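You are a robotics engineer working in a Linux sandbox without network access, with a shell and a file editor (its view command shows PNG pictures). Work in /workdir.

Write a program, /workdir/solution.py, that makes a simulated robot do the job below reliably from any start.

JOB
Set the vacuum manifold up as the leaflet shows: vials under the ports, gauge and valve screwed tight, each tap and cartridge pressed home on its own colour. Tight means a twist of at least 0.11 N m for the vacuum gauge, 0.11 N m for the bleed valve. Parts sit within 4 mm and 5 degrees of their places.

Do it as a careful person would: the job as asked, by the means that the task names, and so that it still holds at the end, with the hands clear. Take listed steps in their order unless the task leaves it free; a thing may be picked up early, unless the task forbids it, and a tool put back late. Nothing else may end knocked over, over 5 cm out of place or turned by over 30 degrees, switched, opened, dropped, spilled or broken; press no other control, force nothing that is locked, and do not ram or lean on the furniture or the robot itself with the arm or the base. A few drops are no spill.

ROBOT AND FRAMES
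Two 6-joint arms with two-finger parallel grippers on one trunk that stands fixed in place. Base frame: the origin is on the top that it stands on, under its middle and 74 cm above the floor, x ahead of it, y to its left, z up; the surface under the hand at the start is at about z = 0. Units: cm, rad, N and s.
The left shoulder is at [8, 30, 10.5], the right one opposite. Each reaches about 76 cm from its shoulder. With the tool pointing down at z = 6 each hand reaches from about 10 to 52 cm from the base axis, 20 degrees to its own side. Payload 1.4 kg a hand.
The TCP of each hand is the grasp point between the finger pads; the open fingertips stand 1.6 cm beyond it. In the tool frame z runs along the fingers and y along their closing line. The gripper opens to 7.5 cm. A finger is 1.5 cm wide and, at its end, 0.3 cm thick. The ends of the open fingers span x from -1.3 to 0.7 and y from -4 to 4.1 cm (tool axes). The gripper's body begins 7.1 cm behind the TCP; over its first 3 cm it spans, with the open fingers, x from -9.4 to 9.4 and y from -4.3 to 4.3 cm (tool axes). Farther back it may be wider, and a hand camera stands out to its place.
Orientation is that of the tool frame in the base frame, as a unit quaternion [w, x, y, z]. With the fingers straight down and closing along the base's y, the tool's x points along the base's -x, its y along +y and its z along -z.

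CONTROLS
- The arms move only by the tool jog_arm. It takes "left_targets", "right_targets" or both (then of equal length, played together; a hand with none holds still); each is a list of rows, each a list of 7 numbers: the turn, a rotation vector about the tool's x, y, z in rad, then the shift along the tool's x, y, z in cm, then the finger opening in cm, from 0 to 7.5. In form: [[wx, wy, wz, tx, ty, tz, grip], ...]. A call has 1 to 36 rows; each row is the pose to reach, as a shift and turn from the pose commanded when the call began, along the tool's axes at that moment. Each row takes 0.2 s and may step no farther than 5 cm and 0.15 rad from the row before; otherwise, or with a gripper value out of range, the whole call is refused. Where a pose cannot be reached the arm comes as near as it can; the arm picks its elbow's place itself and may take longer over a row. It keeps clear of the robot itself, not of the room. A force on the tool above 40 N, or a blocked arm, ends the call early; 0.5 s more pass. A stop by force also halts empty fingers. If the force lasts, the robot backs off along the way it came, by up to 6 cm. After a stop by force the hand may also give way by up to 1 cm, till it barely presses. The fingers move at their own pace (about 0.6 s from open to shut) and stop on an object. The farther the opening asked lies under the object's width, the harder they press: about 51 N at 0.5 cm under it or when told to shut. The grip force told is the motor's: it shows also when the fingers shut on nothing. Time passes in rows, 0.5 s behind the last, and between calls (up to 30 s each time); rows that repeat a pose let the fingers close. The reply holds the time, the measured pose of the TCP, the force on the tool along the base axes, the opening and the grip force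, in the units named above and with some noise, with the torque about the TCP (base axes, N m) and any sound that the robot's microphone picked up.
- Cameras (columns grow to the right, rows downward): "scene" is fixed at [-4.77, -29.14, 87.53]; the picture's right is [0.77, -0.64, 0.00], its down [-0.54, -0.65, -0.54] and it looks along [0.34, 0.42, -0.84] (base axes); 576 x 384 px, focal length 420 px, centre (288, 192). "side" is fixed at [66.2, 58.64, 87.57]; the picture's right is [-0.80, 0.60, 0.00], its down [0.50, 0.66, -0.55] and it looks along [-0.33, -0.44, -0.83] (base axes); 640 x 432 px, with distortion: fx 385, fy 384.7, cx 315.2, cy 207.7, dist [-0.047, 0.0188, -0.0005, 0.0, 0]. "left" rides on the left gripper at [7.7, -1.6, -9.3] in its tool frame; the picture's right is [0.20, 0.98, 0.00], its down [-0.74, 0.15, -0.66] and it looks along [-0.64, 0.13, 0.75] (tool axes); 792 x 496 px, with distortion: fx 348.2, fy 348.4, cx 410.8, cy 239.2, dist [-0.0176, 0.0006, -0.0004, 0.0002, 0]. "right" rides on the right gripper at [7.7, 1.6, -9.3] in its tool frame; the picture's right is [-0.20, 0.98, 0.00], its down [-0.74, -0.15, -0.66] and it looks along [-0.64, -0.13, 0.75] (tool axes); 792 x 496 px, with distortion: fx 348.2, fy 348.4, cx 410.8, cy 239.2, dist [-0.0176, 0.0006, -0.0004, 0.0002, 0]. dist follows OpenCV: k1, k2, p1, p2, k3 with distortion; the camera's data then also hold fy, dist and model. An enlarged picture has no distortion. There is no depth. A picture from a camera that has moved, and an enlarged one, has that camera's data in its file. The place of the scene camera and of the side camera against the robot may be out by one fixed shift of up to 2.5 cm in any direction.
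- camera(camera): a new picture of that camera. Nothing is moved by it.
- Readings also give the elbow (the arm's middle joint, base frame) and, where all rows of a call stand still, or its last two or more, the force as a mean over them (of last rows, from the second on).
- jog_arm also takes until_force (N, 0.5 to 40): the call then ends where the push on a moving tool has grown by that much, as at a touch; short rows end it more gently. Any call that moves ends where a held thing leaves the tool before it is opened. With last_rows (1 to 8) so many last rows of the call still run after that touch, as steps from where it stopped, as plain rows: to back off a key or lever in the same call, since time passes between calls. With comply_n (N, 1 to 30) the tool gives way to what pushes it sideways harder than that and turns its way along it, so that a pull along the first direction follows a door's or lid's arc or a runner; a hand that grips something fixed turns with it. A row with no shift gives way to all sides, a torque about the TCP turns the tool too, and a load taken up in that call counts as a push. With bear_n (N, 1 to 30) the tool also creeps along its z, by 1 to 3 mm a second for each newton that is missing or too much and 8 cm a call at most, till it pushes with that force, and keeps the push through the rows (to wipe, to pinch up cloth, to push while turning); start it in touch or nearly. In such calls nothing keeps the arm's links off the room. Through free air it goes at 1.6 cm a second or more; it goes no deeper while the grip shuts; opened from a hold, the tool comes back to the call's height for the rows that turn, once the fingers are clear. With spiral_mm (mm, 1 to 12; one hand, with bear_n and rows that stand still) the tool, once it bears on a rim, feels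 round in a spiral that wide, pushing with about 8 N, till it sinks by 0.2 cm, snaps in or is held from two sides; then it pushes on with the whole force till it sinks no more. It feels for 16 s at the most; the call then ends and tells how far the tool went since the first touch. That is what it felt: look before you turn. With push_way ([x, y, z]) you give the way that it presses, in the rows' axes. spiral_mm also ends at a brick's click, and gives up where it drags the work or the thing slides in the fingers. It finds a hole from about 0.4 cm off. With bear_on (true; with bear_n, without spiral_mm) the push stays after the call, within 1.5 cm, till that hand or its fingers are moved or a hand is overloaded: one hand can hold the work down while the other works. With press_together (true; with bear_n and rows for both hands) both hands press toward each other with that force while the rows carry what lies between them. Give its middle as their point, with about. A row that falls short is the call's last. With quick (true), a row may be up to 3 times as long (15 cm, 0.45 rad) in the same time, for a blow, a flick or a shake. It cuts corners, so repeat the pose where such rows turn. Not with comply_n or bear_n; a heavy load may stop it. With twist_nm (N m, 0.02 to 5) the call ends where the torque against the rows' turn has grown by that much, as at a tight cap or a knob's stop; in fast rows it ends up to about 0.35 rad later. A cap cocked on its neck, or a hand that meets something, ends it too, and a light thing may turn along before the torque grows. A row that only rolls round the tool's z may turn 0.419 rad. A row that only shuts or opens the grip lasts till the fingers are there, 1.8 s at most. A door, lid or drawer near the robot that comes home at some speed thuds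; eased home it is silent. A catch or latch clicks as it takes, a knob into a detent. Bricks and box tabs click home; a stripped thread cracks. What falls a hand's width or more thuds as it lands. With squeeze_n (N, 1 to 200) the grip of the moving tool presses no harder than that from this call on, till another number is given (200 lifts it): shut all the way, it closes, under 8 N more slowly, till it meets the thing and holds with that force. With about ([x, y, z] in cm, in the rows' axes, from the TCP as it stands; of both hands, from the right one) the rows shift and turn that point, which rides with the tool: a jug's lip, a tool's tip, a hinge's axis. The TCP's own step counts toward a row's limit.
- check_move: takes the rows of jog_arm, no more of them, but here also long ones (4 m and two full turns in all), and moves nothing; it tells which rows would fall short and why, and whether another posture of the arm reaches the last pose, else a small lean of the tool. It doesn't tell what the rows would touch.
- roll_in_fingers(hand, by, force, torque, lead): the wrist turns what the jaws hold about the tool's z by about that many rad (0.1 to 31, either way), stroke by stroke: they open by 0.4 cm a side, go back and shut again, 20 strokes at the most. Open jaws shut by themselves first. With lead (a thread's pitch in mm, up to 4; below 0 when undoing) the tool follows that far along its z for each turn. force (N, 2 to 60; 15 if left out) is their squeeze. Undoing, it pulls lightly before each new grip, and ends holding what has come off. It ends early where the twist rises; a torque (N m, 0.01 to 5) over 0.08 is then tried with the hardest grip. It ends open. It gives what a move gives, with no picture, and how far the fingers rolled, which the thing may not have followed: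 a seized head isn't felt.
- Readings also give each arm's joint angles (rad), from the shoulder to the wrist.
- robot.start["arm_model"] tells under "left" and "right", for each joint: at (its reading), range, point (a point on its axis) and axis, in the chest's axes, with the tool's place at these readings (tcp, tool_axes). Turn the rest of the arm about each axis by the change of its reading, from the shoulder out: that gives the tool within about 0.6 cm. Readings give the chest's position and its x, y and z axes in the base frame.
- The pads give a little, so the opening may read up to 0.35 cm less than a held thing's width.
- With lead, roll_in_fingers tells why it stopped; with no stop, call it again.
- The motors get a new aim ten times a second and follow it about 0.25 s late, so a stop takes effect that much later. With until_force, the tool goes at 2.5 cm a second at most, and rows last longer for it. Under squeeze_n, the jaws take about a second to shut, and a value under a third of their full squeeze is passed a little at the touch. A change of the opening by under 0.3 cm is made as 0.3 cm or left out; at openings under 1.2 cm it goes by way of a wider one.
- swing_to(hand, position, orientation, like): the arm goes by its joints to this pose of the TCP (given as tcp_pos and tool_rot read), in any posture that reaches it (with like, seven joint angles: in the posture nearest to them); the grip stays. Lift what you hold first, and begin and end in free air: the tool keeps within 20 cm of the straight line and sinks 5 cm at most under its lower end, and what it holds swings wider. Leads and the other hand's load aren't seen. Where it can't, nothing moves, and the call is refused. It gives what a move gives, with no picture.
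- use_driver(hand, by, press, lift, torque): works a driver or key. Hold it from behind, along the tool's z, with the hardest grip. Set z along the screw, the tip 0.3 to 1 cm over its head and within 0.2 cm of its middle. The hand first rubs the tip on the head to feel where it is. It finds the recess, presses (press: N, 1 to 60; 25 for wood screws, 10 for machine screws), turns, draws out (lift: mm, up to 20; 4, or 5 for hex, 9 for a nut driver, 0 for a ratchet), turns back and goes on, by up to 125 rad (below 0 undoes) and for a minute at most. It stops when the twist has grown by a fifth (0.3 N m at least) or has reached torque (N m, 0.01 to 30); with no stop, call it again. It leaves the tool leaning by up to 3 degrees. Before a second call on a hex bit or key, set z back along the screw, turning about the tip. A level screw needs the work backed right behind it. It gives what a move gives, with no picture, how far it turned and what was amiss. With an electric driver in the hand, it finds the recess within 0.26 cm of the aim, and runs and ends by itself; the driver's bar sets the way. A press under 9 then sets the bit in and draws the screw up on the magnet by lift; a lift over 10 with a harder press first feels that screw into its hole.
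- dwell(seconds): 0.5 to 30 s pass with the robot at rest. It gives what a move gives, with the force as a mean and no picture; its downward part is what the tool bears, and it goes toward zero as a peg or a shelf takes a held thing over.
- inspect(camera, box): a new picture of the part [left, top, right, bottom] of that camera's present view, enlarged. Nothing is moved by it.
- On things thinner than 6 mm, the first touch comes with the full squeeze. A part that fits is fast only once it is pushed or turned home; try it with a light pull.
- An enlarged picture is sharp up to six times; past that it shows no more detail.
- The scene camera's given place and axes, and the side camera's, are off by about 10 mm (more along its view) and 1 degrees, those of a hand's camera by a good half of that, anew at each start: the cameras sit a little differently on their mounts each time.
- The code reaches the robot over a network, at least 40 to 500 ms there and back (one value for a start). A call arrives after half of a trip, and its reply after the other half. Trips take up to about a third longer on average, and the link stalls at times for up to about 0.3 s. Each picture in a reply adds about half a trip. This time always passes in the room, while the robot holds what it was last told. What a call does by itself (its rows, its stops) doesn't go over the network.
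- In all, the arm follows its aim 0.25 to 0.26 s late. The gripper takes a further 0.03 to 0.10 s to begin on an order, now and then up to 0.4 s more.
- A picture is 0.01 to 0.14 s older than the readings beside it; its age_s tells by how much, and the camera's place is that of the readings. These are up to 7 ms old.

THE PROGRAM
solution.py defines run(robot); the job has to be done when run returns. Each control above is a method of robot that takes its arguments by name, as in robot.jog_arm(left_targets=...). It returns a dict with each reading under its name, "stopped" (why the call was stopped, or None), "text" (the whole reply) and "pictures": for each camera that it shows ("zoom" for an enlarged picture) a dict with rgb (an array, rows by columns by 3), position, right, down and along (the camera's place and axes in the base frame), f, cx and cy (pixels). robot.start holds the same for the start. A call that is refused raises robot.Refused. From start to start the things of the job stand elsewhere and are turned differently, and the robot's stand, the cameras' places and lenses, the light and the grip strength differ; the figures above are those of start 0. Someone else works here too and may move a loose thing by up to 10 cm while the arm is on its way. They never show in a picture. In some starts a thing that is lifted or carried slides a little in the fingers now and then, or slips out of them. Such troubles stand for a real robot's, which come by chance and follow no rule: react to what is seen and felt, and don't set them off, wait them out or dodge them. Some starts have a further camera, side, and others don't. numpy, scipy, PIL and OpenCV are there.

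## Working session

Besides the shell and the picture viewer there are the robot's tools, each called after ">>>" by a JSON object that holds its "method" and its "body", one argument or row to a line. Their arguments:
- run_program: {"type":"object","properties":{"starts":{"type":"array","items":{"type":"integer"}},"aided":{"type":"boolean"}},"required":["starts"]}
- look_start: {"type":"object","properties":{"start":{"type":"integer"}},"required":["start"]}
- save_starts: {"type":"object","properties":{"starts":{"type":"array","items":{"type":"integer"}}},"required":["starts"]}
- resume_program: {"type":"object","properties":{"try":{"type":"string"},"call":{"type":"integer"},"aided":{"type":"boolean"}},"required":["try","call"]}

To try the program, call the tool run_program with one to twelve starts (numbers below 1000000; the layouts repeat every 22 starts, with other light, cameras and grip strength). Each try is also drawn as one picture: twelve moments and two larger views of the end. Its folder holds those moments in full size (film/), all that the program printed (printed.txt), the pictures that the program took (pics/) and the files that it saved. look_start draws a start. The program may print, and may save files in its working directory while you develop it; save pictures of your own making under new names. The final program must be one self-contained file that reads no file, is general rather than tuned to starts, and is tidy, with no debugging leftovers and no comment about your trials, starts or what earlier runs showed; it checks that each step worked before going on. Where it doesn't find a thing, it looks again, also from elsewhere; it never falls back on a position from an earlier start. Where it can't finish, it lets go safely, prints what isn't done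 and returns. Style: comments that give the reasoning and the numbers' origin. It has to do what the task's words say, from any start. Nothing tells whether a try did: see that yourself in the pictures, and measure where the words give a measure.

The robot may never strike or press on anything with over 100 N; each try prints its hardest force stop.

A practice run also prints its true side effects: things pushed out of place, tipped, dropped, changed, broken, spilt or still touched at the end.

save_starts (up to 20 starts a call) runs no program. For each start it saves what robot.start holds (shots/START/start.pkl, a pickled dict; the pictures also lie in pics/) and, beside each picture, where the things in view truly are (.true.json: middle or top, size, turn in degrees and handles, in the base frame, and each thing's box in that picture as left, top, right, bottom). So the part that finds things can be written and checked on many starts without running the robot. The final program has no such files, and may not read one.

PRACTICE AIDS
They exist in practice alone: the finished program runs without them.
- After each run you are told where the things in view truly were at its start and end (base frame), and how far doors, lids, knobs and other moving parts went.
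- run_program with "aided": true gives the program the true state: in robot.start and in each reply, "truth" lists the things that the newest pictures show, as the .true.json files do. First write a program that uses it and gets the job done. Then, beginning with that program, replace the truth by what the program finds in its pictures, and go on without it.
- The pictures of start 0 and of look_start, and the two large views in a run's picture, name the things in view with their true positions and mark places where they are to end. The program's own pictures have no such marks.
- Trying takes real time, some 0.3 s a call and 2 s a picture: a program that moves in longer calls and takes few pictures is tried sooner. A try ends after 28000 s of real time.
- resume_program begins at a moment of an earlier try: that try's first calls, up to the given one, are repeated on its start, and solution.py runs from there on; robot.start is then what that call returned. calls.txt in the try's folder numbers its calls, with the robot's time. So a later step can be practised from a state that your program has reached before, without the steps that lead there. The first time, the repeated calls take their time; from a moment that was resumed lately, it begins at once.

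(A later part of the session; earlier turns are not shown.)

```bash
cd /workdir; cat src/m_job.py
```

```text
from l_fit import *  #dev
from harness import save, STATE, Tap  #dev
import traceback  #dev


# ======================================================================================
# Pressing home and screwing tight
# ======================================================================================

HOME = 0.08         # cm. A tap or a cartridge that has not snapped in rests 0.1 to 0.2 cm too high; the cameras tell 0.04.
TWIST = 0.18        # N m beyond the joints' friction: well over the 0.11 asked for, as that friction varies by 0.04
# The jaws slip at a twist of about 0.7 x squeeze x radius, and so cannot strip a thread.
SLIP, MOST_SLIP = 0.26, 0.45


class Fastener(Fitter):
    def press(self, arm):
        """Push the load till it is heard to snap in, and let it go in any case: lifting it might lift the cover.
        It takes at 21 to 25 N, and only if the push is straight. The robot counts an arm that stays wound up so far
        as blocked, so the hard pushes are short. The last ones rock the part, in case it is not as upright as it looks."""
        part, snaps = arm.load, arm.snaps
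        foot, upright, lean = inv(part.grip)[:3, 3], self.aim_for(arm, arm.tool), np.zeros(3)
        pushes = [([8], 0)] + [([force, force, 8], 0) for force in (18, 23, 27, 31)] + [([29, 29, 8], 0.03)] * 4
        part.presses += 1

        def posture(lean):
            return arm.model.solve(shift(apply(arm.tool, foot)) @ pose(rot(lean) @ upright[:3, :3]) @ shift(-foot))[0]

        try:
            for k, (forces, rock) in enumerate(pushes):
                self.check_load(arm)
                try:
                    arm.push(forces, foot, posture(lean + rock * rot(k * PI / 2 * EZ) @ EX))
                    lean += 0.5 * np.clip(to_twist(upright @ inv(arm.tool))[:3], -0.03, 0.03) * (rock == 0)
                except Stopped:
                    pass
                log("   press", forces[0], "of", round(arm.strength(arm.q, foot)), self.from_seat(arm), arm.force, "lean", np.degrees(to_twist(arm.tool @ inv(upright))[:3]).round(1), "open", arm.opening, "snaps", arm.snaps - snaps)  #dev
                if part.snaps + arm.snaps > snaps:
                    break
            arm.push([1.5], foot, posture(lean))
            log("   eased", self.from_seat(arm), arm.force)  #dev
        finally:
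            self.let_go(arm, upright @ inv(part.grip))
            part.snaps += arm.snaps - snaps

    def arc(self, arm, tool, axis, angles, opening):
        """Postures in which the tool has turned by these angles round an upright axis, and which of them are free."""
        tools = shift(axis) @ turn(EZ, angles) @ shift(-axis) @ tool
        Q, reach = arm.model.solve(tools, 2)
        free = (reach > 0.07) & (arm.model.solve(shift(0, 0, 1) @ tools, 1)[1] > 0.04)
        if free.any():
            free[free] = self.world.room(arm, Q[free], opening, 0.5, [*self.fittings, *self.arms.values()])[0] > 0.3
        return Q, free & (np.abs(np.diff(Q, axis=0, prepend=Q[:1])).max(1) < 0.4)

    def start_thread(self, arm):
        """Turn the load as far as the grip that brought it lets it be turned, so that it stands safely."""
        foot = apply(arm.tool, inv(arm.load.grip)[:3, 3])
        Q, free = self.arc(arm, shift(0, 0, -0.8) @ arm.tool, foot, -0.1 * np.arange(30), arm.opening)
        Q = Q[:np.argmin(np.r_[free, False])]
        try:
            if len(Q):
                arm.follow(Q, False)
            log("   turned", len(Q) * 0.1, self.from_seat(arm), arm.force)  #dev
            arm.push([1], PAD)
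        finally:
            self.let_go(arm)

    def best_stroke(self, part):
        """How far the part can be turned clockwise in one go, and the arm and the grip at the start of that."""
        grips, angles, strokes = GRIPS[part.kind], -0.13 * np.arange(75), []
        M = shift(part.pose[:3, 3])
        for arm, k in itertools.product(self.arms.values(), np.flatnonzero((grips.slants < 1) & (grips.costs < 0.25))):
            free = self.arc(arm, M @ grips.poses[k], M[:3, 3], angles, grips.widths[k] + 1.8)[1]
            for first in np.flatnonzero(free & ~np.r_[False, free[:-1]]):
                count = np.argmin(np.r_[free[first:], False])
                spare = max(count - 24, 0) // 2
                angle, grip = 0.13 * (count - 2 * spare - 1), turn(EZ, angles[first + spare]) @ grips.poses[k]
                tried = sum(side == arm.side and norm(to_twist(inv(M @ grip) @ tool)[:3]) < 0.3 for side, tool in part.failed)
                strokes.append((np.log(angle + 0.01) - 1.2 * grips.slants[k] - grips.costs[k] - tried, angle, arm, grip))
        if not strokes or max(s[1] for s in strokes) < 0.3:
            raise NoWay(f"there is no room to turn the {part.name}")
        return max(strokes, key=lambda s: s[0])[1:]

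    def screw(self, part):
        """Turn a fitting that stands in its boss, stroke by stroke, till it has borne the twist in two grips running."""
        angle, arm, grip = self.best_stroke(part)
        log("   strokes", arm.side, round(angle, 2), np.degrees(angle_between(grip[:3, 2], -EZ)).round())  #dev
        radius = HOLDS[part.kind][0]
        part.width, opening = 2 * radius, 2 * radius + 1.8
        angles = np.linspace(0, -angle, int(angle / 0.12) + 3)
        tools = shift(part.pose[:3, 3]) @ turn(EZ, [0, -angle / 2, -angle]) @ grip
        part.failed.append((arm.side, tools[0]))
        self.reach(arm, shift(0, 0, 2.5) @ tools[0], opening)
        self.watch(arm, part, tools)
        frictions, slip, passed, borne = [0.07], SLIP, 0, 0
        try:
            for n in range(int(32 / angle) + 8):        # the thread takes 16 to 19 rad
                sight = self.measure(arm, part)
                if not sight.anchored:
                    raise Displaced("the manifold is not where it was seen")
                if not sight.found or sight.aside > 0.35 or sight.tilt > 0.2:
                    part.pose = None
                    raise Trouble(f"the {part.name} does not stand in its boss")
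                if borne >= 2 and sight.height < 0.13:
                    return self.done(part)
                axis = np.r_[self.places[part].pose[:2, 3], part.pose[2, 3]]
                tool = shift(axis) @ grip
                if n:       # the way back, with open jaws, tells how much of the torque that is read is friction
                    arm.follow(self.arc(arm, tool, axis, angles[:passed][::-1], opening)[0])
                    frictions.append(abs(arm.torque[2]))
                else:
                    arm.move(tool, 0.45)
                arm.settle(tool, PAD, 0.15, 3)
                arm.set_grip(0, slip / (0.007 * radius))
                if not is_between_jaws(arm, part):
                    raise Trouble(f"the jaws have not shut on the {part.name}")
                # Aiming 0.6 cm too low presses the thread in with about 3 N.
                Q = self.arc(arm, shift(0, 0, -np.clip(2 * sight.height, 0, 0.6)) @ tool, axis, angles, opening)[0]
                # Jaws that slip for long walk off the part, so near the end the twist is read every half radian.
                passed, twists = 0, []
                for piece in np.array_split(Q, int(angle / (0.55 if sight.height < 0.2 else 1.5)) + 1):
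                    arm.follow(piece, False)
                    passed, twists = passed + len(piece), twists + [arm.torque[2] - np.median(frictions)]
                    if twists[-1] > TWIST:
                        break
                log("   stroke", n, "slip", round(slip, 2), "open", arm.opening, "twist", np.array(twists), "friction", round(frictions[-1], 2), "force", arm.force)  #dev
                arm.set_grip(opening)
                borne = borne + 1 if twists[-1] > TWIST else 0
                if not borne and sight.height < 0.06 and twists[-1] > 0.4 * TWIST:      # the jaws slip too early
                    slip = min(1.25 * slip, MOST_SLIP)
            raise Trouble(f"the {part.name} does not get tight")
        finally:
            arm.set_grip(opening)
            if part.pose is not None:
                self.draw_off(arm, part)

    def done(self, part):
        """Note that a part is in its place. What is fast stands exactly on its seat."""
        log("SET", part.name)  #dev
        if part.kind in FASTENED:
            seat = self.places[part].pose
            part.pose = seat @ turn(EZ, yaw_of(inv(seat) @ part.pose))
        self.built.append(part)
        self.manifold_is_fresh = False


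# ======================================================================================
# The job
# ======================================================================================

class Job(Fastener):
    def weakness(self, arm, part, Q):
        """What it costs if a part that is to be pressed home is held so that the arm cannot press hard."""
        return np.clip((36 - arm.strength(Q, PAD)) / 4, 0, 6) * (part.kind in PRESSED)

    def putting(self, arm, part):
        place = self.places[part]
        mouth = apply(place.pose, EZ * place.depth)

        def drawbacks(tools, Q):
            # The hand's own camera has to look down on the place.
            steep = unit(apply(tools, arm.model.mount[:3, 3]) - mouth)[:, 2]
            return 2.5 * np.clip((0.45 - steep) / 0.3, 0, 1) + self.weakness(arm, part, Q)

        return Options(self.world, arm, part, place.pose, False, place.lift, extra=drawbacks)

    def put_costs(self, part):
        holder, part.holder = part.holder, None
        costs = {arm: self.putting(arm, part).cost + GRIPS[part.kind].costs for arm in self.arms.values()}
        part.holder = holder
        return costs

    def plan(self, part, puts=None):
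        """The cost, the arm to take the part with, and what each grip will cost later on.
        With a grip that does not suit its place, the part is put down on the way and taken anew."""
        puts, plans = puts or self.put_costs(part), []
        regrip = min(min(cost.min() for cost in puts.values()), 20) + 4.5 + 3 * part.regrips
        for arm in self.arms.values():
            later = np.minimum(puts[arm], regrip + GRIPS[part.kind].costs)
            plans.append((self.best_grip(arm, part, later).cost, arm, later))
        return min(plans, key=lambda plan: plan[0])

    def plan_aside(self, part):
        """As plan, for a part that is only to be put elsewhere."""
        return self.plan(part, {arm: GRIPS[part.kind].costs for arm in self.arms.values()})

    def free_spots(self, arm, part, count):
        """Random level poses on the bench that have room for the part, the roomiest more often."""
        P = self.bench_points()
        tank = box(*(span(half + 3) for half in TANK_HALF), (0, TANK_TOP)).moved(self.tank.pose)
        solids = self.world.fixed + self.world.solids([part]) + [tank]
        room = np.min([s.gap(P) - 3 * (s.centre[2] + s.extent[2] > 5) for s in solids], 0)
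        far = norm(P[:, :2] - [8, 30 * SIDES[arm.side]], axis=1)
        size = 12.5 if part.kind not in KINDS else 5.5 if part.kind in ("cartridge", "vial") else 3.5
        weight = (np.clip(room - size + 1, 0, 5) + 1e-6) * (far > 14) * (far < 55)
        return shift(RANDOM.choice(P, count, p=weight / weight.sum()) * [1, 1, 0]) @ turn(EZ, RANDOM.uniform(-PI, PI, count))

    def stage(self, arm):
        """Put the load down where one of the hands can take it in a better grip."""
        part, found = arm.load, []
        puts = self.put_costs(part)
        if all(np.isinf(cost).all() for cost in puts.values()):
            puts = {each: GRIPS[part.kind].costs for each in puts}
        # Its safest way to rest comes first. The others are for when the grip, or the next one, does not allow that.
        for rest in KINDS[part.kind].poses if part.kind in KINDS else [np.eye(4)]:
            first = len(found)
            for M in self.free_spots(arm, part, 250) @ rest:
                if sum(f[0] < 30 for f in found[first:]) >= 8 or len(found) >= first + 30:
                    break
                down = Options(self.world, arm, part, M, False, 3)
                if np.isfinite(down.cost[0]):
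                    again = min((Options(self.world, each, part, M, True, 4, np.isfinite(cost)).cost + cost).min()
                                for each, cost in puts.items())
                    found.append((down.cost[0] + min(again, 30) + 0.02 * norm(M[:3, 3] - arm.tool[:3, 3]), down.tool[0], M))
            if any(f[0] < 7 for f in found):
                break
        part.regrips += 1
        if not found:
            return self.put_back(arm)
        cost, tool, M = min(found, key=lambda f: f[0])
        log("stage", part.name, len(found), "cost", round(cost, 1), middle_of(part, M), "slope", round(M[2, 2], 2))  #dev
        self.put_down(arm, tool, M)

    def fit_in(self, arm, tool):
        part = arm.load
        part.failed.append((arm.side, tool))
        part.misses += 1
        (self.set_in if part.kind in KINDS else self.lower_plate)(arm, tool)
        if part.kind in BOSSES:
            return self.start_thread(arm)
        if part.kind in PRESSED:
            self.press(arm)
        else:
            if part.kind == "vial":     # a push would wedge it beside the lower hole, which it finds by itself
                self.sink(arm, 1.3)
                arm.settle(shift(0, 0, 1.3) @ self.aim_for(arm, tool), inv(part.grip)[:3, 3], 0.1, 2, 0.15, False)
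                arm.move(shift(0, 0, 0.25) @ self.aim_for(arm, tool), 0.35, False)
                log("   down", self.from_seat(arm), "force", arm.force)  #dev
            arm.push([0], PAD)
            self.let_go(arm, self.aim_for(arm, arm.tool) @ inv(part.grip))
        self.accept(arm, part)

    def accept(self, arm, part):
        """Look whether a part that was let go sits in its place."""
        place, sight = self.places[part], self.measure(arm, part)
        if not sight.found:
            self.watch(arm, part, [arm.tool])
            sight = self.measure(arm, part)
        if part.kind in PRESSED:        # the snap tells more than the height; without it, only three hard presses do
            sits = part.snaps > 0 and sight.height < 0.3 or part.presses >= 3 and sight.height < HOME
        else:       # a vial's height is hard to see; one that has caught on the rack's middle plate stands 0.8 cm too high
            sits = sight.height < (0.55 if part.kind == "vial" else 0.45)
        if not sight.found and part.kind != "vial" and part.snaps < 1:
            part.pose = None
        aside, tilt = (0.4, 0.12) if part.kind in KINDS else (0.9, 0.04)        # a plate is compared with the faint glass
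        if part.pose is None or not sits or sight.aside > aside or sight.tilt > tilt:
            part.snaps = 0
            raise Trouble(f"the {part.name} does not sit in its place")
        if part.kind not in KINDS:
            self.move_manifold(flat(*part.pose[:2, 3], yaw_of(part.pose)) @ inv(flat(*place.pose[:2, 3], yaw_of(place.pose))))
        self.done(part)

    def has_entered(self, part):
        """Whether a part that is to be fastened stands in its hole. It may be fast, so it must not be lifted."""
        if part.pose is None or part.kind not in FASTENED:
            return False
        sight = Sight(inv(self.places[part].pose) @ part.pose)
        return sight.aside < 0.35 and sight.height < self.places[part].depth + 0.15 and sight.tilt < 0.2

    def fasten(self, part):
        if part.kind in BOSSES:
            return self.screw(part)
        costs = {arm: self.putting(arm, part).cost + GRIPS[part.kind].costs for arm in self.arms.values()}
        costs = {arm: np.minimum(cost, 12) for arm, cost in costs.items()}
        arm = min(costs, key=lambda arm: self.best_grip(arm, part, costs[arm], 1).cost)
        self.grasp(arm, part, costs[arm], 1)
        self.watch(arm, part, [arm.tool])
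        self.measure(arm, part)
        self.press(arm)
        self.accept(arm, part)

    def seek(self, part):
        """Look for a part round where it was last, on the manifold too, and then on the whole bench."""
        bench = self.bench_points()
        lid = apply(self.tank.pose, lattice([-10, -5, 0], [10, 5, 0], 2.5).reshape(-1, 3))
        lid[:, 2] = TANK_TOP + 2 if self.cover in self.built else TANK_FLOOR + RACK_TOP + 0.8
        everywhere = np.vstack([bench, lid])
        areas = [] if part.last_pose is None else [everywhere[norm(everywhere[:, :2] - part.last_pose[:2, 3], axis=1) < 14]]
        for P in areas + [bench]:
            self.pictures = []
            if P is bench:
                for side in SIDES:
                    self.look_over(P, side, 5)
            else:
                self.look_at(P, 3 if part.kind in KINDS else 4, distance=(24, 45) if part.kind in KINDS else (32, 48))
            self.search([part], P, 3 if part.kind in KINDS else 2)
            if part.pose is not None:
                return
        raise Trouble(f"the {part.name} was not found")

    def seek_manifold(self):
        """The plate that was last set in shows better than the glass."""
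        for arm in self.arms.values():
            if arm.load in (self.rack, self.cover):     # it would hide the view
                self.put_back(arm)
        top = next(t for t in (self.cover, self.rack, self.tank) if t in self.built)
        before, self.pictures = top.pose, []
        P = before[:3, 3] + lattice([-12, -12, 4], [12, 12, 4], 3).reshape(-1, 3)
        self.look_at(P, 4, distance=(32, 48), elevation=(40, 90), but=self.built)
        try:
            self.search([top], P, 2, 0 if top is self.tank else before[2, 3])
        finally:
            now, top.pose = top.pose, before
        if now is None:
            raise Trouble("the manifold was not found")
        # Its ends look alike, but nobody has turned it round.
        self.move_manifold(now @ turn(EZ, PI * (np.cos(yaw_of(now) - yaw_of(before)) < 0)) @ inv(before))
        self.manifold_is_fresh = True

    def loose(self):
        return [t for t in (self.rack, self.cover, *self.parts) if t not in self.built and t.pose is not None]

    def hemmed_in(self):
        """A part that lies so near the tank that the cover would keep the hands from it."""
        near = [t for t in self.loose() if t.kind in KINDS and min(s.gap(middle_of(t)) for s in self.tank.solids) < 10]
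        before, self.cover.pose = self.cover.pose, self.places[self.cover].pose
        costs = [self.plan_aside(t)[0] for t in near]
        self.cover.pose = before
        return [t for t, cost in zip(near, costs) if cost > 5 and self.plan_aside(t)[0] < cost - 1.5]

    def advance(self, parts):
        """Do the next thing toward setting these parts in."""
        for arm in self.arms.values():
            if arm.load is not None:
                options = self.putting(arm, arm.load) if arm.load in parts and arm.load.misses < 2 else None
                return self.fit_in(arm, options.tool[0]) if options and np.isfinite(options.cost[0]) else self.stage(arm)
        for part in filter(self.has_entered, parts):
            return self.fasten(part)
        for part in self.hemmed_in() if self.cover in parts else ():
            log("HEMMED", part.name)  #dev
            return self.take(self.plan_aside(part)[1], part, GRIPS[part.kind].costs)
        plans = []
        for part in parts:
            if part.pose is not None and not any(plan[0] < 5 for plan in plans):
                plans.append((*self.plan(part), part))
        if all(np.isinf(plan[0]) for plan in plans):
            for part in parts:
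                if part.pose is None:
                    return self.seek(part)
            # What is left lies too close to other things: clear the nearest of these away.
            middle = middle_of(parts[0])
            near = sorted((min(s.gap(middle) for s in t.solids), n, t) for n, t in enumerate(self.loose()) if t is not parts[0])
            plans = [(cost + gap, arm, later, t) for gap, _, t in near[:3] if gap < 9 for cost, arm, later in [self.plan_aside(t)]]
        cost, arm, later, part = min(plans, key=lambda plan: plan[0], default=(np.inf,) * 4)
        if np.isinf(cost):
            name, parts[0].pose = parts[0].name, None       # a new look may show that it lies otherwise
            raise NoWay(f"no grip on the {name}")
        log("PLAN", part.name, round(cost, 1))  #dev
        self.take(arm, part, later)

    def recover(self, trouble):
        for arm in self.arms.values():
            if arm.adrift:
                arm.set_grip(arm.grip)      # for a reading of the jaws at rest
                arm.anchor()
            part = arm.load
            if part is not None and not is_between_jaws(arm, part):
                part.pose = arm.tool @ inv(part.grip)
                part.holder = arm.load = part.pose = None
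                arm.set_grip(min(part.width + 1.5, 7.5))
        if isinstance(trouble, Displaced):
            self.seek_manifold()
        elif isinstance(trouble, (Stopped, NoWay)):        # most often the other arm was too near
            for arm in sorted(self.arms.values(), key=lambda arm: -arm.tool[2, 3]):
                if arm.load is None:
                    self.park(arm)

    def steps(self):
        """In the leaflet's order."""
        return [self.rack], self.vials, [self.cover], self.fittings, self.taps, self.cartridges

    def do_step(self, step):
        """Set these parts in, and tell whether that has worked. A part needs two or three moves if all goes well."""
        trouble = None
        for _ in range(10 + 6 * len(step)):
            parts = [p for p in step if p not in self.built]
            parts = [p for p in parts if self.places[p].base in self.built]  #dev
            if not parts or STATE["clock"] > STATE["until"]:  #dev
                break  #dev
            try:
                save(self, f"s{STATE['calls']}")  #dev
                self.recover(trouble)
                trouble = None
                self.advance(parts)
            except (Trouble, ValueError) as error:      # the latter from a fit that has broken down
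                log("TROUBLE", error if isinstance(error, Trouble) else traceback.format_exc())  #dev
                trouble = error
            if all(part in self.built for part in step):
                return True
        return STATE["clock"] < STATE["until"]  #dev
        return False

    def withdraw(self):
        """Put down what is still held, and take both hands clear of the work."""
        for arm in 2 * sorted(self.arms.values(), key=lambda arm: arm.load is not None):
            try:
                self.recover(None)
                if arm.load is not None:
                    self.stage(arm)
                self.park(arm)
            except Trouble as trouble:
                print("While leaving:", trouble)


def run(robot):
    robot = Tap(robot)  #dev
    job = Job(robot)
    try:
        job.look_round()
        log("missing", [t.name for t in job.world.things.values() if t.pose is None])  #dev
        save(job, "survey")  #dev
        all(job.do_step(step) for step in job.steps())
    except Trouble as trouble:
        print("Giving up:", trouble)
    except Exception:  #dev
        log(traceback.format_exc())  #dev
    finally:
        job.withdraw()
    left = [part.name for step in job.steps() for part in step if part not in job.built]
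    print("Not done: " + ", ".join(left) if left else "The manifold is set up.")
    log("END", left)  #dev
```

```bash
cd /workdir; cat src/k_hands.py
```

```text
from j_survey import *  #dev
from harness import trace, tw, said, truth  #dev


# ======================================================================================
# Taking things up and putting them down
# ======================================================================================

def covariance_in(M, about, covariance):
    """A covariance of twists in the frame about, as one of twists in the frame M."""
    A = adjoint(inv(M) @ about)
    return A @ covariance @ A.T


def outer_points(thing, M):
    return apply(M, thing.balls[::len(thing.balls) // 30 + 1, :3])


def is_between_jaws(arm, thing):
    """The pads give by up to 0.35 cm."""
    return max(thing.width - 0.5, 0.1) < arm.opening < thing.width + 0.3


PAD = np.array([0, 0, 0.7])         # the middle of what the pads grip with
# How far a thing may sit in the jaws from where it was meant to (tool axes): the pads hold it best across.
IN_JAWS = spread([1.5, 4, 1.5], [0.2, 0.06, 0.2])
Grasp = collections.namedtuple("Grasp", "cost tool opening grip width")


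class Hands(Scout):
    def close_up(self, arm, P, margin):
        middle = (P.min(0) + P.max(0)) / 2
        radius = norm(P - middle, axis=1).max() + margin
        return self.eyes.take(arm, middle, radius) if radius < 9 else self.eyes.take(arm)

    def sought(self, thing, M, picture, prior, far=0.0):
        """Fit a thing to one picture. If it is not where it is expected, try up to far cm round there."""
        screens = self.world.screens(picture, [thing])
        reach = min(0.1 + 2.5 * point_doubt(thing.balls[:, :3], prior), 1)
        best = fit(thing.shape, M, [picture], prior, narrowing(reach, 0.1), lambda p: screens)
        if best.score < 0.5 and far:
            for guess in slide(thing.shape, M, picture, far, screens, 2):
                # The slide is across the picture; the prior tells how much of it is depth.
                ray = apply(inv(M), middle_of(thing, guess)) - apply(inv(M), picture.pose[:3, 3])
                move, stiff = (inv(M) @ guess)[:3, 3], np.linalg.inv(covariance_in(shift(middle_of(thing, M)) @ pose(M[:3, :3]), M, prior)[3:, 3:])
                guess = M @ shift(move - ray * (ray @ stiff @ move) / (ray @ stiff @ ray))
                result = fit(thing.shape, guess, [picture], prior, narrowing(reach, 0.1), lambda p: screens)
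                best = result if result.score > best.score + 0.1 else best
        trace(f"{thing.name} {best.score:.2f} {best.seen}", picture, (thing, best.pose))  #dev
        return best

    def post(self, arm, P, solids, merit):
        """Bring a hand to where its camera shows the points P past the solids. merit(sides): what a side is worth."""
        middle = P.mean(0)
        Q, cameras = (np.concatenate([[now], new]) for now, new in zip((arm.q, arm.model.camera(arm.q)), self.eyes.lookouts(arm, middle)))
        rays = cameras[:, :3, 3] - middle
        worth = merit(unit(rays)) * np.minimum(28 / norm(rays, axis=1), 1) ** 0.7 - 0.05 * np.abs(Q - arm.q).max(1)
        worth[0] *= 1.4         # staying saves a move
        k = np.flatnonzero(worth > 0)
        gap, low = self.world.room(arm, Q[k], arm.grip, 2, load=carried(arm))
        k = k[(gap >= np.where(k, 2, 1)) & (low > HEADROOM)]
        k = k[np.argsort(-worth[k] * RANDOM.uniform(0.5, 1, len(k)) * (1 + (k == 0)))[:120]]
        worth = worth[k] * self.eyes.shown(arm.side, cameras[k], P, arm.grip, [s for s in solids if s.gap(middle) < 45]).mean(1)
        for n in np.argsort(-worth)[:5]:
            if k[n] == 0 or self.go(arm, Q[k[n]], None):
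                log("   post", arm.side, "stays" * int(k[n] == 0), len(Q), len(k), "worth", round(worth[n], 2), "far", round(norm(rays[k[n]])), "up", round(unit(rays[k[n]])[2], 2))  #dev
                return

    def hover(self, arm, thing, tool, opening):
        """Go to where the hand's camera shows a thing: just short of the grip, as the arm errs alike there."""
        backs = np.array([d * unit(EZ - share * tool[:3, 2]) for d in (9, 6.5, 4, 2.8) for share in (0, 0.6, 2, 20)])
        Q, reach = arm.model.solve(shift(backs) @ tool)
        gap, low = self.world.room(arm, Q, opening, 1, self.world.arms.values())
        P, screens = outer_points(thing, thing.pose), self.world.opaque([thing])
        shown = self.eyes.shown(arm.side, arm.model.camera(Q), P, opening, screens).mean(1)
        shown *= (reach > 0.03) & (gap > 0.05)
        k = ((shown + 0.04 * backs[:, 2] + 0.5 * gap) * (shown > 0.45)).argmax()
        if shown[k] > 0.45:
            return self.reach(arm, shift(backs[k]) @ tool, opening)
        self.park(self.other(arm))
        self.post(arm, P, screens, lambda sides: sides[:, 2])

    def best_grip(self, arm, thing, costs, lift=4, extra=None):
        """The cheapest grip on a thing where it is. costs: what each of its grips will cost later on."""
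        found = []
        for askew in (False, True):
            options = Options(self.world, arm, thing, thing.pose, True, lift, np.isfinite(costs), extra, askew)
            k = (options.cost + costs).argmin()
            found.append(Grasp(options.cost[k] + costs[k], options.tool[k], options.opening[k], options.grip[k],
                               GRIPS[thing.kind].widths[k]))
            stands = thing.kind not in KINDS or thing.pose[2, 2] > 0.8
            if options.cost[k] < 4.5 or stands:
                break
        return min(found, key=lambda grasp: grasp.cost)

    def grasp(self, arm, thing, costs, lift):
        """Look at a thing closely and shut the jaws on it."""
        def chosen(extra=None):
            grasp = self.best_grip(arm, thing, costs, lift, extra)
            if np.isinf(grasp.cost):
                raise NoWay(f"no grip on the {thing.name}")
            thing.failed.append((arm.side, grasp.tool))
            return grasp

        grasp = chosen()
        self.hover(arm, thing, grasp.tool, grasp.opening)
        picture = self.close_up(arm, outer_points(thing, thing.pose), 2)
        prior = spread([3, 3, 8], [0.25, 0.25, 0.08]) if thing.kind in KINDS else spread([0.6, 0.6, 2], [0.3, 0.3, 0.08])
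        result = self.sought(thing, thing.pose, picture, covariance_in(thing.pose, shift(middle_of(thing)), prior), 2)
        log("take", thing.name, arm.side, "slant", round(np.degrees(angle_between(grasp.grip[:3, 2], -EZ))), "width", grasp.width, "open", round(grasp.opening, 1), "askew", round(np.degrees(norm(to_twist(inv(thing.pose @ grasp.grip) @ grasp.tool)[:3]))), "score", round(result.score, 2), result.seen, "moved", middle_of(thing, result.pose) - middle_of(thing), "at", middle_of(thing))  #dev
        wrong = thing.colour and paint_on(thing, result.pose, [View(picture, picture.robot)]) < 0.08
        log("   paint", thing.colour and round(paint_on(thing, result.pose, [View(picture, picture.robot)]), 2))  #dev
        # A plate that was moved by one pitch of its holes still fits by half: that calls for a second look, once.
        least = 0.38 if thing.kind in KINDS or len(thing.failed) > 1 else 0.62
        if result.score < least or result.seen < 15 or wrong:
            thing.pose = None
            raise Trouble(f"the {thing.name} is not where it was seen")
        thing.failed.pop()
        thing.pose = result.pose
        grasp = chosen(lambda tools, Q: 1.2 * np.abs(Q - arm.q).max(1))
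        thing.width, arm.grip = grasp.width, grasp.opening
        self.close_on(arm, thing, grasp.tool, HOLDS[thing.kind][3])
        thing.holder, thing.grip, thing.misses, arm.load = arm, grasp.grip, 0, thing
        return grasp.tool

    def take(self, arm, thing, costs):
        arm.move(shift(0, 0, 3.5) @ self.grasp(arm, thing, costs, 4), 0.7, False)
        meant = thing.grip
        seen = self.look_at_load(arm)
        thing.failed.pop()
        if thing.kind not in KINDS and (not seen or norm((thing.grip - meant)[:3, 3]) > 0.9):
            self.put_back(arm)
            raise Trouble(f"the {thing.name} has slid in the jaws")

    def close_on(self, arm, thing, tool, squeeze):
        """Lower the open jaws round a thing, to this tool pose, and shut them."""
        top = max(s.centre[2] + s.extent[2] for s in thing.solids) - tool[2, 3] + TIP + 0.5
        above, spare = shift(0, 0, np.clip(top, 1.5, 4)) @ tool, (arm.grip - thing.width) / 2
        for _ in range(3):
            glide(self.world, arm, above)
            arm.settle(above, PAD, min(0.4 * spare, 0.2), 4)
            arm.move(shift(0, 0, -0.05) @ tool, 0.45, False)
            first = miss = arm.miss(tool, PAD)
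            if miss[2] < 0.5:       # else a finger has landed on something
                miss = arm.settle(tool, PAD, 0.15, 3, 1.3, False)
            log("   close on", first, miss, "spare", round(spare, 2))  #dev
            if miss[2] < 0.2 and norm(miss) < 0.4:
                break
        else:
            arm.move(above, free=False)
            thing.pose = thing.pose if thing.kind in KINDS else None
            raise Trouble(f"the jaws do not get round the {thing.name}")
        arm.set_grip(0, squeeze)
        log("   opening", arm.opening, "want", thing.width)  #dev
        if not is_between_jaws(arm, thing):
            arm.set_grip(thing.width + 2 * spare)
            arm.move(above, free=False)
            thing.pose = thing.pose if thing.kind in KINDS else None
            raise Trouble(f"the jaws have not shut on the {thing.name} as they should")

    def check_load(self, arm):
        if not is_between_jaws(arm, arm.load):
            raise Trouble(f"the {arm.load.name} is not in the jaws as it should be")

    def look_at_load(self, arm):
        """See how the thing sits in the jaws, and tell whether it was seen. If it has slid, then downward."""
        thing = arm.load
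        self.check_load(arm)
        picture = self.close_up(arm, outer_points(thing, arm.tool @ inv(thing.grip)), 1.5)
        tool, best = arm.model.tool(picture.q), Fit(None, None, 0, -1)
        for slid in (0, 0.8, 1.6, 2.4, 3.2)[:3 if thing.kind in KINDS else 5]:
            if best.score < 0.6:
                result = self.sought(thing, shift(0, 0, -slid) @ tool @ inv(thing.grip), picture,
                                     covariance_in(np.eye(4), thing.grip, IN_JAWS), 1.5 * (slid == 0))
                best = result if result.score > best.score + 0.08 else best
        log("   in hand", round(best.score, 2), best.seen, tw(to_twist(inv(tool) @ best.pose @ thing.grip)), "opening", arm.opening)  #dev
        seen = best.score > (0.35 if thing.kind in KINDS else 0.45)
        if seen:
            thing.grip = inv(best.pose) @ tool
        return seen

    def let_go(self, arm, M=None, spare=0.45):
        """Open the jaws and draw them up off the thing, which stays at M."""
        thing = arm.load
        thing.pose = arm.tool @ inv(thing.grip) if M is None else M
        arm.set_grip(thing.width + 2 * spare)
        thing.holder = arm.load = None
        self.draw_off(arm, thing)

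    def draw_off(self, arm, thing):
        top = max(s.centre[2] + s.extent[2] for s in thing.solids) - arm.tool[2, 3] + TIP + 0.6
        # Straight up may be out of reach or blocked: then back along the fingers.
        best = []
        for share in (0, 0.7, 20):
            Q, reach = arm.model.solve(shift(np.outer(np.linspace(0.4, np.clip(top, 2, 5), 8), unit(EZ - share * arm.tool[:3, 2]))) @ arm.tool)
            gap = self.world.room(arm, Q, arm.grip, 0.5)[0]
            Q = Q[:np.argmax(np.r_[(reach < 0.01) | (gap < min(gap[0], 0.2) - 0.15), True])]
            best = Q if len(Q) > len(best) else best
        if len(best):
            arm.follow(best, False)

    def put_down(self, arm, tool, M):
        """Lay or stand the load on the bench, at M."""
        thing = arm.load
        thing.failed.append((arm.side, tool))
        self.reach(arm, shift(0, 0, 2.5) @ tool)
        self.look_at_load(arm)
        # What has slid in the jaws is to touch the bench all the same.
        arm.move(shift(0, 0, -foot_height(thing, tool @ inv(thing.grip)) - 0.1) @ tool, 0.35, False)
        self.check_load(arm)
        self.let_go(arm, M)
        thing.failed.pop()

    def put_back(self, arm):
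        """Leave the load just as it was found."""
        thing = arm.load
        tool = thing.pose @ thing.grip
        if norm((arm.tool - tool)[:2, 3]) > 2:
            self.reach(arm, shift(0, 0, 2.5) @ tool)
        arm.move(shift(0, 0, -0.1) @ tool, 0.35, False)
        self.let_go(arm, thing.pose)
```

```bash
cd /workdir; cat src/l_fit.py; cat dev/f8.py
```

```text
from k_hands import *  #dev


# ======================================================================================
# Setting a part into its place, watched by both hands' cameras
# ======================================================================================

PRESSED = ("tap", "cartridge")
FASTENED = ("gauge", "valve", *PRESSED)
# The glass shows too faintly to aim a plate within its play of 0.16 cm. So it goes in as a lid goes into a box: one corner
# dips in, slides to the end wall, its long side is let in and slides to the long wall, and then the rest is let in.
# For each stage: how far that corner is past its place, along and across; the two slopes; its height over the rim.
DIP = np.array([[-0.7, -0.7, 0.06, 0.12, 0.7], [-0.7, -0.7, 0.06, 0.12, -0.7], [0.4, -0.7, 0.06, 0.12, -0.7],
                [0.4, -0.7, 0, 0.12, -0.7], [0.15, 0.45, 0, 0.12, -0.7], [0.15, 0.45, 0, 0, -1.1]])
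CORNERS = np.array([[10.3 * s, 4.8 * t, 0] for s in (-1, 1) for t in (-1, 1)])


class Displaced(Trouble):
    """The manifold has to be found anew."""


class Place:
    """Where a part belongs: on base, at seat in that thing's frame. marks: the things that show where the seat is.
    Heights above the seat: at depth its foot meets the mouth, under inside it has found the hole, at lift it is free."""

    def __init__(self, base, seat, inside, depth, lift, marks):
        self.base, self.seat, self.marks = base, seat, marks
        self.inside, self.depth, self.lift = inside, depth, lift

    @property
    def pose(self):
        return self.base.pose @ self.seat


class Sight:
    """A part's pose in its seat's frame. found, anchored: whether the part, and what it belongs on, were seen."""

    def __init__(self, offset, found=True, anchored=True):
        self.found, self.anchored = found, anchored
        self.aside, self.height, self.tilt = norm(offset[:2, 3]), offset[2, 3], angle_between(offset[:3, 2], EZ)


class Fitter(Hands):
    def __init__(self, robot):
        super().__init__(robot)
        self.built, self.manifold_is_fresh = [self.tank], False
        self.make_places()

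    def make_places(self):
        tank, rack, cover = self.tank, self.rack, self.cover
        self.places = {rack: Place(tank, shift(0, 0, TANK_FLOOR), 8.6, TANK_TOP - TANK_FLOOR, 10.4, [tank]),
                       cover: Place(tank, shift(0, 0, TANK_TOP - COVER_UNDER), 1.1, COVER_UNDER, 3.5, [tank, rack])}
        for vial, tap, cartridge, port in zip(self.vials, self.taps, self.cartridges, PORTS):
            self.places[vial] = Place(rack, shift(*port, VIAL_SEAT), 3.5, RACK_TOP - VIAL_SEAT, 9.5, [rack])
            self.places[tap] = Place(cover, flat(*port, -PI / 2, PORT_TOP - 0.63), 0.39, 0.63, 2.1, [cover])
            self.places[cartridge] = Place(tap, shift(0, 0, 3.58 - 0.75), 0.52, 0.75, 2.2, [cover, tap])
        for fitting in self.fittings:
            self.places[fitting] = Place(cover, shift(*BOSSES[fitting.kind], BOSS_TOP - SCREWED_IN), 0.52, 0.56, 2.1, [cover])

    def move_manifold(self, move):
        for thing in self.built:
            thing.pose = move @ thing.pose

    def watch(self, arm, part, tools):
        """Bring the other hand to where its camera shows the part's place, while this one goes through these poses."""
        place = self.places[part]
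        if part.kind in KINDS:
            P = apply(place.pose, EZ * place.depth) + np.r_[np.outer([0.25, 0.8, 1.5, 2.2], EZ), circle(0, 0, 0.1, 1.2, 4)[:, :3]]
        else:
            P = apply(self.tank.pose, rectangle(span(11.5), span(6), TANK_TOP + 0.3, 4, 2)[:, :3])
        arm.planned = list(arm.model.solve(np.array(tools))[0])
        own = unit(arm.model.camera(arm.planned[0])[:3, 3] - P.mean(0)) * [1, 1, 0]

        def merit(sides):
            # This hand's camera cannot tell how far along its view a thing lies; the watcher has to, from the side.
            across = np.abs(np.cross(sides, own)[:, 2]) / max(norm(own), 0.3)
            lowest = 0.2 if part.kind in KINDS else 0.45        # only from above does a plate show how it is turned
            return (0.35 + across) * (1 - 0.4 * sides[:, 2] ** 2) * np.clip((sides[:, 2] - lowest) / 0.1 + 1, 0, 1)

        try:
            self.post(self.other(arm), P, arm.solids(arm.planned[0]) + self.world.fixed + self.world.opaque([part]), merit)
        finally:
            arm.planned = []

    def measure(self, arm, part, loose=1.0):
        """Picture the part and its place from both hands. Returns the part's pose in the frame of its seat.

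        Three twists are unknown: of the part in the jaws, of the manifold, and of the watcher's camera against this
        hand's. Each fit of one thing to one picture narrows them down, as in a Kalman filter."""
        place, held = self.places[part], part.holder is arm
        seat = place.pose
        M = arm.tool @ inv(part.grip) if held else part.pose
        x, P = np.zeros(18), np.zeros((18, 18))
        P[:6, :6] = covariance_in(np.eye(4), part.grip, IN_JAWS * loose) if held else spread(3, [0.1, 0.1, 0.3])
        P[6:12, 6:12], P[12:, 12:] = spread([0.4, 0.4, 1], [0.25, 0.25, 0.15]) * loose, spread(0.4, 0.25)
        mouth = apply(seat, EZ * place.depth)
        found = set()
        scores = []  #dev
        for camera in (arm, self.other(arm)):
            if part.kind in KINDS:
                view = np.array([mouth, middle_of(part, M), apply(M, EZ * 0)])
                picture = self.close_up(camera, view, 2.5 if camera is arm else 3.5)
            else:
                picture = self.eyes.take(camera, mouth, 13) if camera is not arm else self.eyes.take(arm)
            if held and camera is arm:
                M = arm.model.tool(picture.q) @ inv(part.grip)
            for thing in [part, *place.marks] if camera is arm else [*place.marks, part]:
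                start = M if thing is part else thing.pose
                J, to_thing = np.zeros((6, 18)), adjoint(inv(start) @ seat)
                J[:, :6] = np.eye(6) * (thing is part)
                J[:, 6:12], J[:, 12:] = to_thing * (thing is not part), to_thing * (camera is not arm)
                expected = start @ from_twist(J @ x)
                # One picture is not to be believed beyond the shapes' own errors: 1 % in depth, 0.015 cm across.
                aim = middle_of(part, M) if thing is part else mouth
                ray = aim - picture.pose[:3, 3]
                noise = spread(0.7 if thing.kind in KINDS else 0.15, [0.015, 0.015, 0.008 * norm(ray)])
                S = J @ P @ J.T + covariance_in(start, frame(ray, [0.3, 0.5, 0.1], aim), noise)
                in_front = part.shape.placed(M @ from_twist(x[:6])) if held and thing is not part and part.kind != "vial" else []
                before, picture.robot = picture.robot, picture.robot + in_front
                result = self.sought(thing, expected, picture, S, 1.5 * (thing is place.marks[0]))
                picture.robot = before
                change = to_twist(inv(expected) @ result.pose)
                surprise = change @ np.linalg.solve(S, change)
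                scores.append((round(float(result.score), 2), int(result.seen), int(surprise)))  #dev
                # The farther a fit lies from what was expected, the better it has to be.
                if result.score > 0.3 + min(surprise / 80, 0.2) and result.seen > 12:
                    found.add(thing)
                    gain = P @ J.T @ np.linalg.inv(S)
                    x = x + gain @ change
                    P = P - gain @ (S - np.linalg.inv(np.linalg.inv(S) + result.info)) @ gain.T
        self.move_manifold(seat @ from_twist(x[6:12]) @ inv(seat))
        if held:
            part.grip = trued(inv(from_twist(x[:6])) @ part.grip)
        else:
            part.pose = M @ from_twist(x[:6])
        offset = inv(place.pose) @ M @ from_twist(x[:6])
        J = np.c_[adjoint(inv(seat) @ M), -np.eye(6), np.zeros((6, 6))]  #dev
        J = (adjoint(inv(shift(offset[:3, 3]))) @ J)[3:]  #dev
        doubt = np.sqrt(np.diag(J @ P @ J.T))  #dev
        log("   measure", scores, "grip", tw(x[:6]), "base", tw(x[6:12]), "cam", tw(x[12:]), "\n        offset", offset[:3, 3], "tilt", np.degrees(offset[:2, 2]).round(1), "yaw", round(np.degrees(yaw_of(offset)), 1), "doubt", doubt)  #dev
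        return Sight(offset, part in found, bool(found - {part}))

    def aim_for(self, arm, tool):
        """The tool pose that puts the load on its seat. A round part keeps the turn that it has at the pose tool."""
        part = arm.load
        seat = self.places[part].pose
        if part.kind in KINDS:
            seat = seat @ turn(EZ, yaw_of(inv(seat) @ tool @ inv(part.grip)))
        return seat @ part.grip

    def from_seat(self, arm):
        """Where the load's foot is in the frame of its seat, by the joints' readings."""
        return (inv(self.places[arm.load].pose) @ arm.tool @ inv(arm.load.grip))[:3, 3]

    def line_up(self, arm, tool):
        """Carry the load to just over its place. Returns the tool's pose at the seat, and the rise to the hover."""
        part, place = arm.load, self.places[arm.load]
        self.reach(arm, shift(0, 0, place.lift) @ tool)
        self.check_load(arm)
        hover = shift(0, 0, min(place.lift, place.depth + 1.4))
        self.watch(arm, part, [hover @ tool, tool])
        # It may have slid on the way. These long things would meet the tank before the cameras have told that.
        seen = part.kind not in FASTENED and self.look_at_load(arm)
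        for k in range(3):
            tool = self.aim_for(arm, tool)
            if norm(arm.miss(hover @ tool, inv(part.grip)[:3, 3])) > 0.4:
                arm.move(hover @ tool, 0.6)
            sight = self.measure(arm, part)
            self.check_load(arm)
            seen = seen or sight.found or self.look_at_load(arm)
            if sight.anchored and seen and sight.aside < 0.5 and sight.tilt < 0.06 and sight.height > place.depth + 0.5:
                break
            if not sight.anchored and k == 0:
                self.watch(arm, part, [hover @ tool, tool])
            elif not sight.anchored and (part.kind in KINDS or not self.manifold_is_fresh):
                raise Displaced("the manifold is not where it was seen")
            elif not sight.anchored:
                break
        if not seen or self.from_seat(arm)[2] < place.depth + 0.2:
            raise Trouble(f"the {part.name} cannot be held over its place")
        return tool, hover

    def dip(self, arm, corner):
        """The postures that work a plate into the tank, this corner first, and their least room to the joints' limits."""
        place, (s, t) = self.places[arm.load], np.sign(corner[:2])
        x, y, along, across, z = (np.interp(np.arange(21) / 4, np.arange(6), column) for column in DIP.T)
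        M = shift(corner + np.c_[s * x, t * y, place.depth + z]) @ pose(rot(np.c_[-t * across, s * along, 0 * z])) @ shift(-corner)
        Q, reach = arm.model.solve(place.pose @ M @ arm.load.grip)
        return np.clip(Q, Q_LOW, Q_HIGH), reach.min()

    def lower_plate(self, arm, tool):
        """Set the rack into the tank, or the cover onto it."""
        plate, place = arm.load, self.places[arm.load]
        tool, hover = self.line_up(arm, tool)
        for corner in sorted(CORNERS, key=lambda corner: -self.dip(arm, corner)[1])[:3]:
            Q = self.dip(arm, corner)[0]
            arm.move(arm.model.tool(Q[0]), 0.6)
            arm.follow(Q, False)
            self.look_at_load(arm)      # where it has landed on the rim, it has turned in the jaws
            offset = inv(place.pose) @ arm.tool @ inv(plate.grip)
            log("   dip", corner[:2], "reach", round(self.dip(arm, corner)[1], 2), "corners", apply(offset, CORNERS)[:, 2] - place.depth, "at", offset[:2, 3], round(np.degrees(yaw_of(offset)), 1), "force", arm.force)  #dev
            if apply(offset, CORNERS)[:, 2].max() < place.depth - 0.45:
                # It now bears on two walls, and so tells best where the tank stands.
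                self.move_manifold(place.pose @ flat(*offset[:2, 3] - 0.1 * np.sign(corner[:2]), yaw_of(offset)) @ inv(place.pose))
                if self.sink(arm, 0):
                    return
            arm.move(hover @ self.aim_for(arm, tool), 0.6, False)
            self.measure(arm, plate)
        self.manifold_is_fresh = False
        raise Displaced(f"the {plate.name} does not go in")

    def sink(self, arm, lowest):
        """Lower the load that has entered its place, by stages, so that it bears with little force where it catches."""
        foot, caught = inv(arm.load.grip)[:3, 3], 0
        while caught < 3:
            height = max(self.from_seat(arm)[2] - 2.5, lowest)
            aim = shift(0, 0, height - 0.2 * (height == 0)) @ self.aim_for(arm, arm.tool)
            arm.move(aim, 0.45, False)
            self.check_load(arm)
            log("   sink", round(height, 2), self.from_seat(arm), "force", arm.force)  #dev
            if self.from_seat(arm)[2] > height + 0.6:
                caught += 1
                above = shift(0, 0, self.from_seat(arm)[2] + 0.6) @ self.aim_for(arm, arm.tool)
                arm.move(above, 0.45, False)
                arm.settle(above, foot, 0.08, 3, 0.15, False)
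            elif height == lowest:
                return True
        return False

    def set_in(self, arm, tool):
        """Lower the load's foot into its hole. Returns the tool's pose at the seat.

        A descent ends about 0.12 cm off and the holes take a part from about 0.2 cm off, so now and then it lands
        on the rim. That does no harm: the cameras tell where it has landed, and it is lifted and lowered again."""
        part, place = arm.load, self.places[arm.load]
        tool, hover = self.line_up(arm, tool)
        drift = np.zeros(3)
        for k in range(8):
            tool, foot = self.aim_for(arm, tool), inv(part.grip)[:3, 3]
            # Should the cameras be wrong alike each time, later tries feel round the aim.
            aim = shift(0.2 * (k > 2) * np.array([np.cos(2.4 * k), np.sin(2.4 * k), 0]) - drift) @ tool
            if k:
                arm.move(hover @ aim, 0.6, False)
            start = arm.settle(hover @ aim, foot, 0.08, 4, 0.15)
            arm.move(shift(0, 0, place.inside - 0.8) @ aim, 0.35, False)
            drift += 0.4 * (arm.miss(aim, foot) - start - drift) * [1, 1, 0]
            left = self.from_seat(arm)
            log("   peck", k, "start", start, "left", left, "force", arm.force)  #dev
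            self.check_load(arm)
            if place.inside > 1 and left[2] < place.inside - 0.2:
                return tool
            sight = self.measure(arm, part, 0.5)
            # A thread sinks in so little that its place has to tell; anything else cannot be so low outside its hole.
            if sight.height < place.inside and sight.aside < (0.2 if part.kind in BOSSES else 0.45):
                return self.aim_for(arm, tool)
        arm.move(shift(0, 0, place.lift) @ tool, 0.6, False)
        raise Trouble(f"the {part.name} does not go in")
from sv import *
from m_job import *
for run,name in ((35,545),(35,559),(39,989)):
    S=restore(f'/workdir/runs/014_start{run}/s{name}.pkl'); S.make_places(); S.manifold_is_fresh=False
    arm=[a for a in S.arms.values() if a.load][0]; t=arm.load
    print(run,name,arm.side,t.name,'slant',np.degrees(angle_between(t.grip[:3,2],-EZ)).round(),'x',t.grip[:3,0],'y',t.grip[:3,1],'p',t.grip[:3,3],'w',t.width)
    for rest in KINDS[t.kind].poses:
        c=np.array([Options(S.world,arm,t,M,False,3).cost[0] for M in S.free_spots(arm,t,150)@rest]); print('  rest',rest[2,2].round(2),np.isfinite(c).sum(),c.min().round(1))
    print('  puts',{a.side:c.min().round(1) for a,c in S.put_costs(t).items()})
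```

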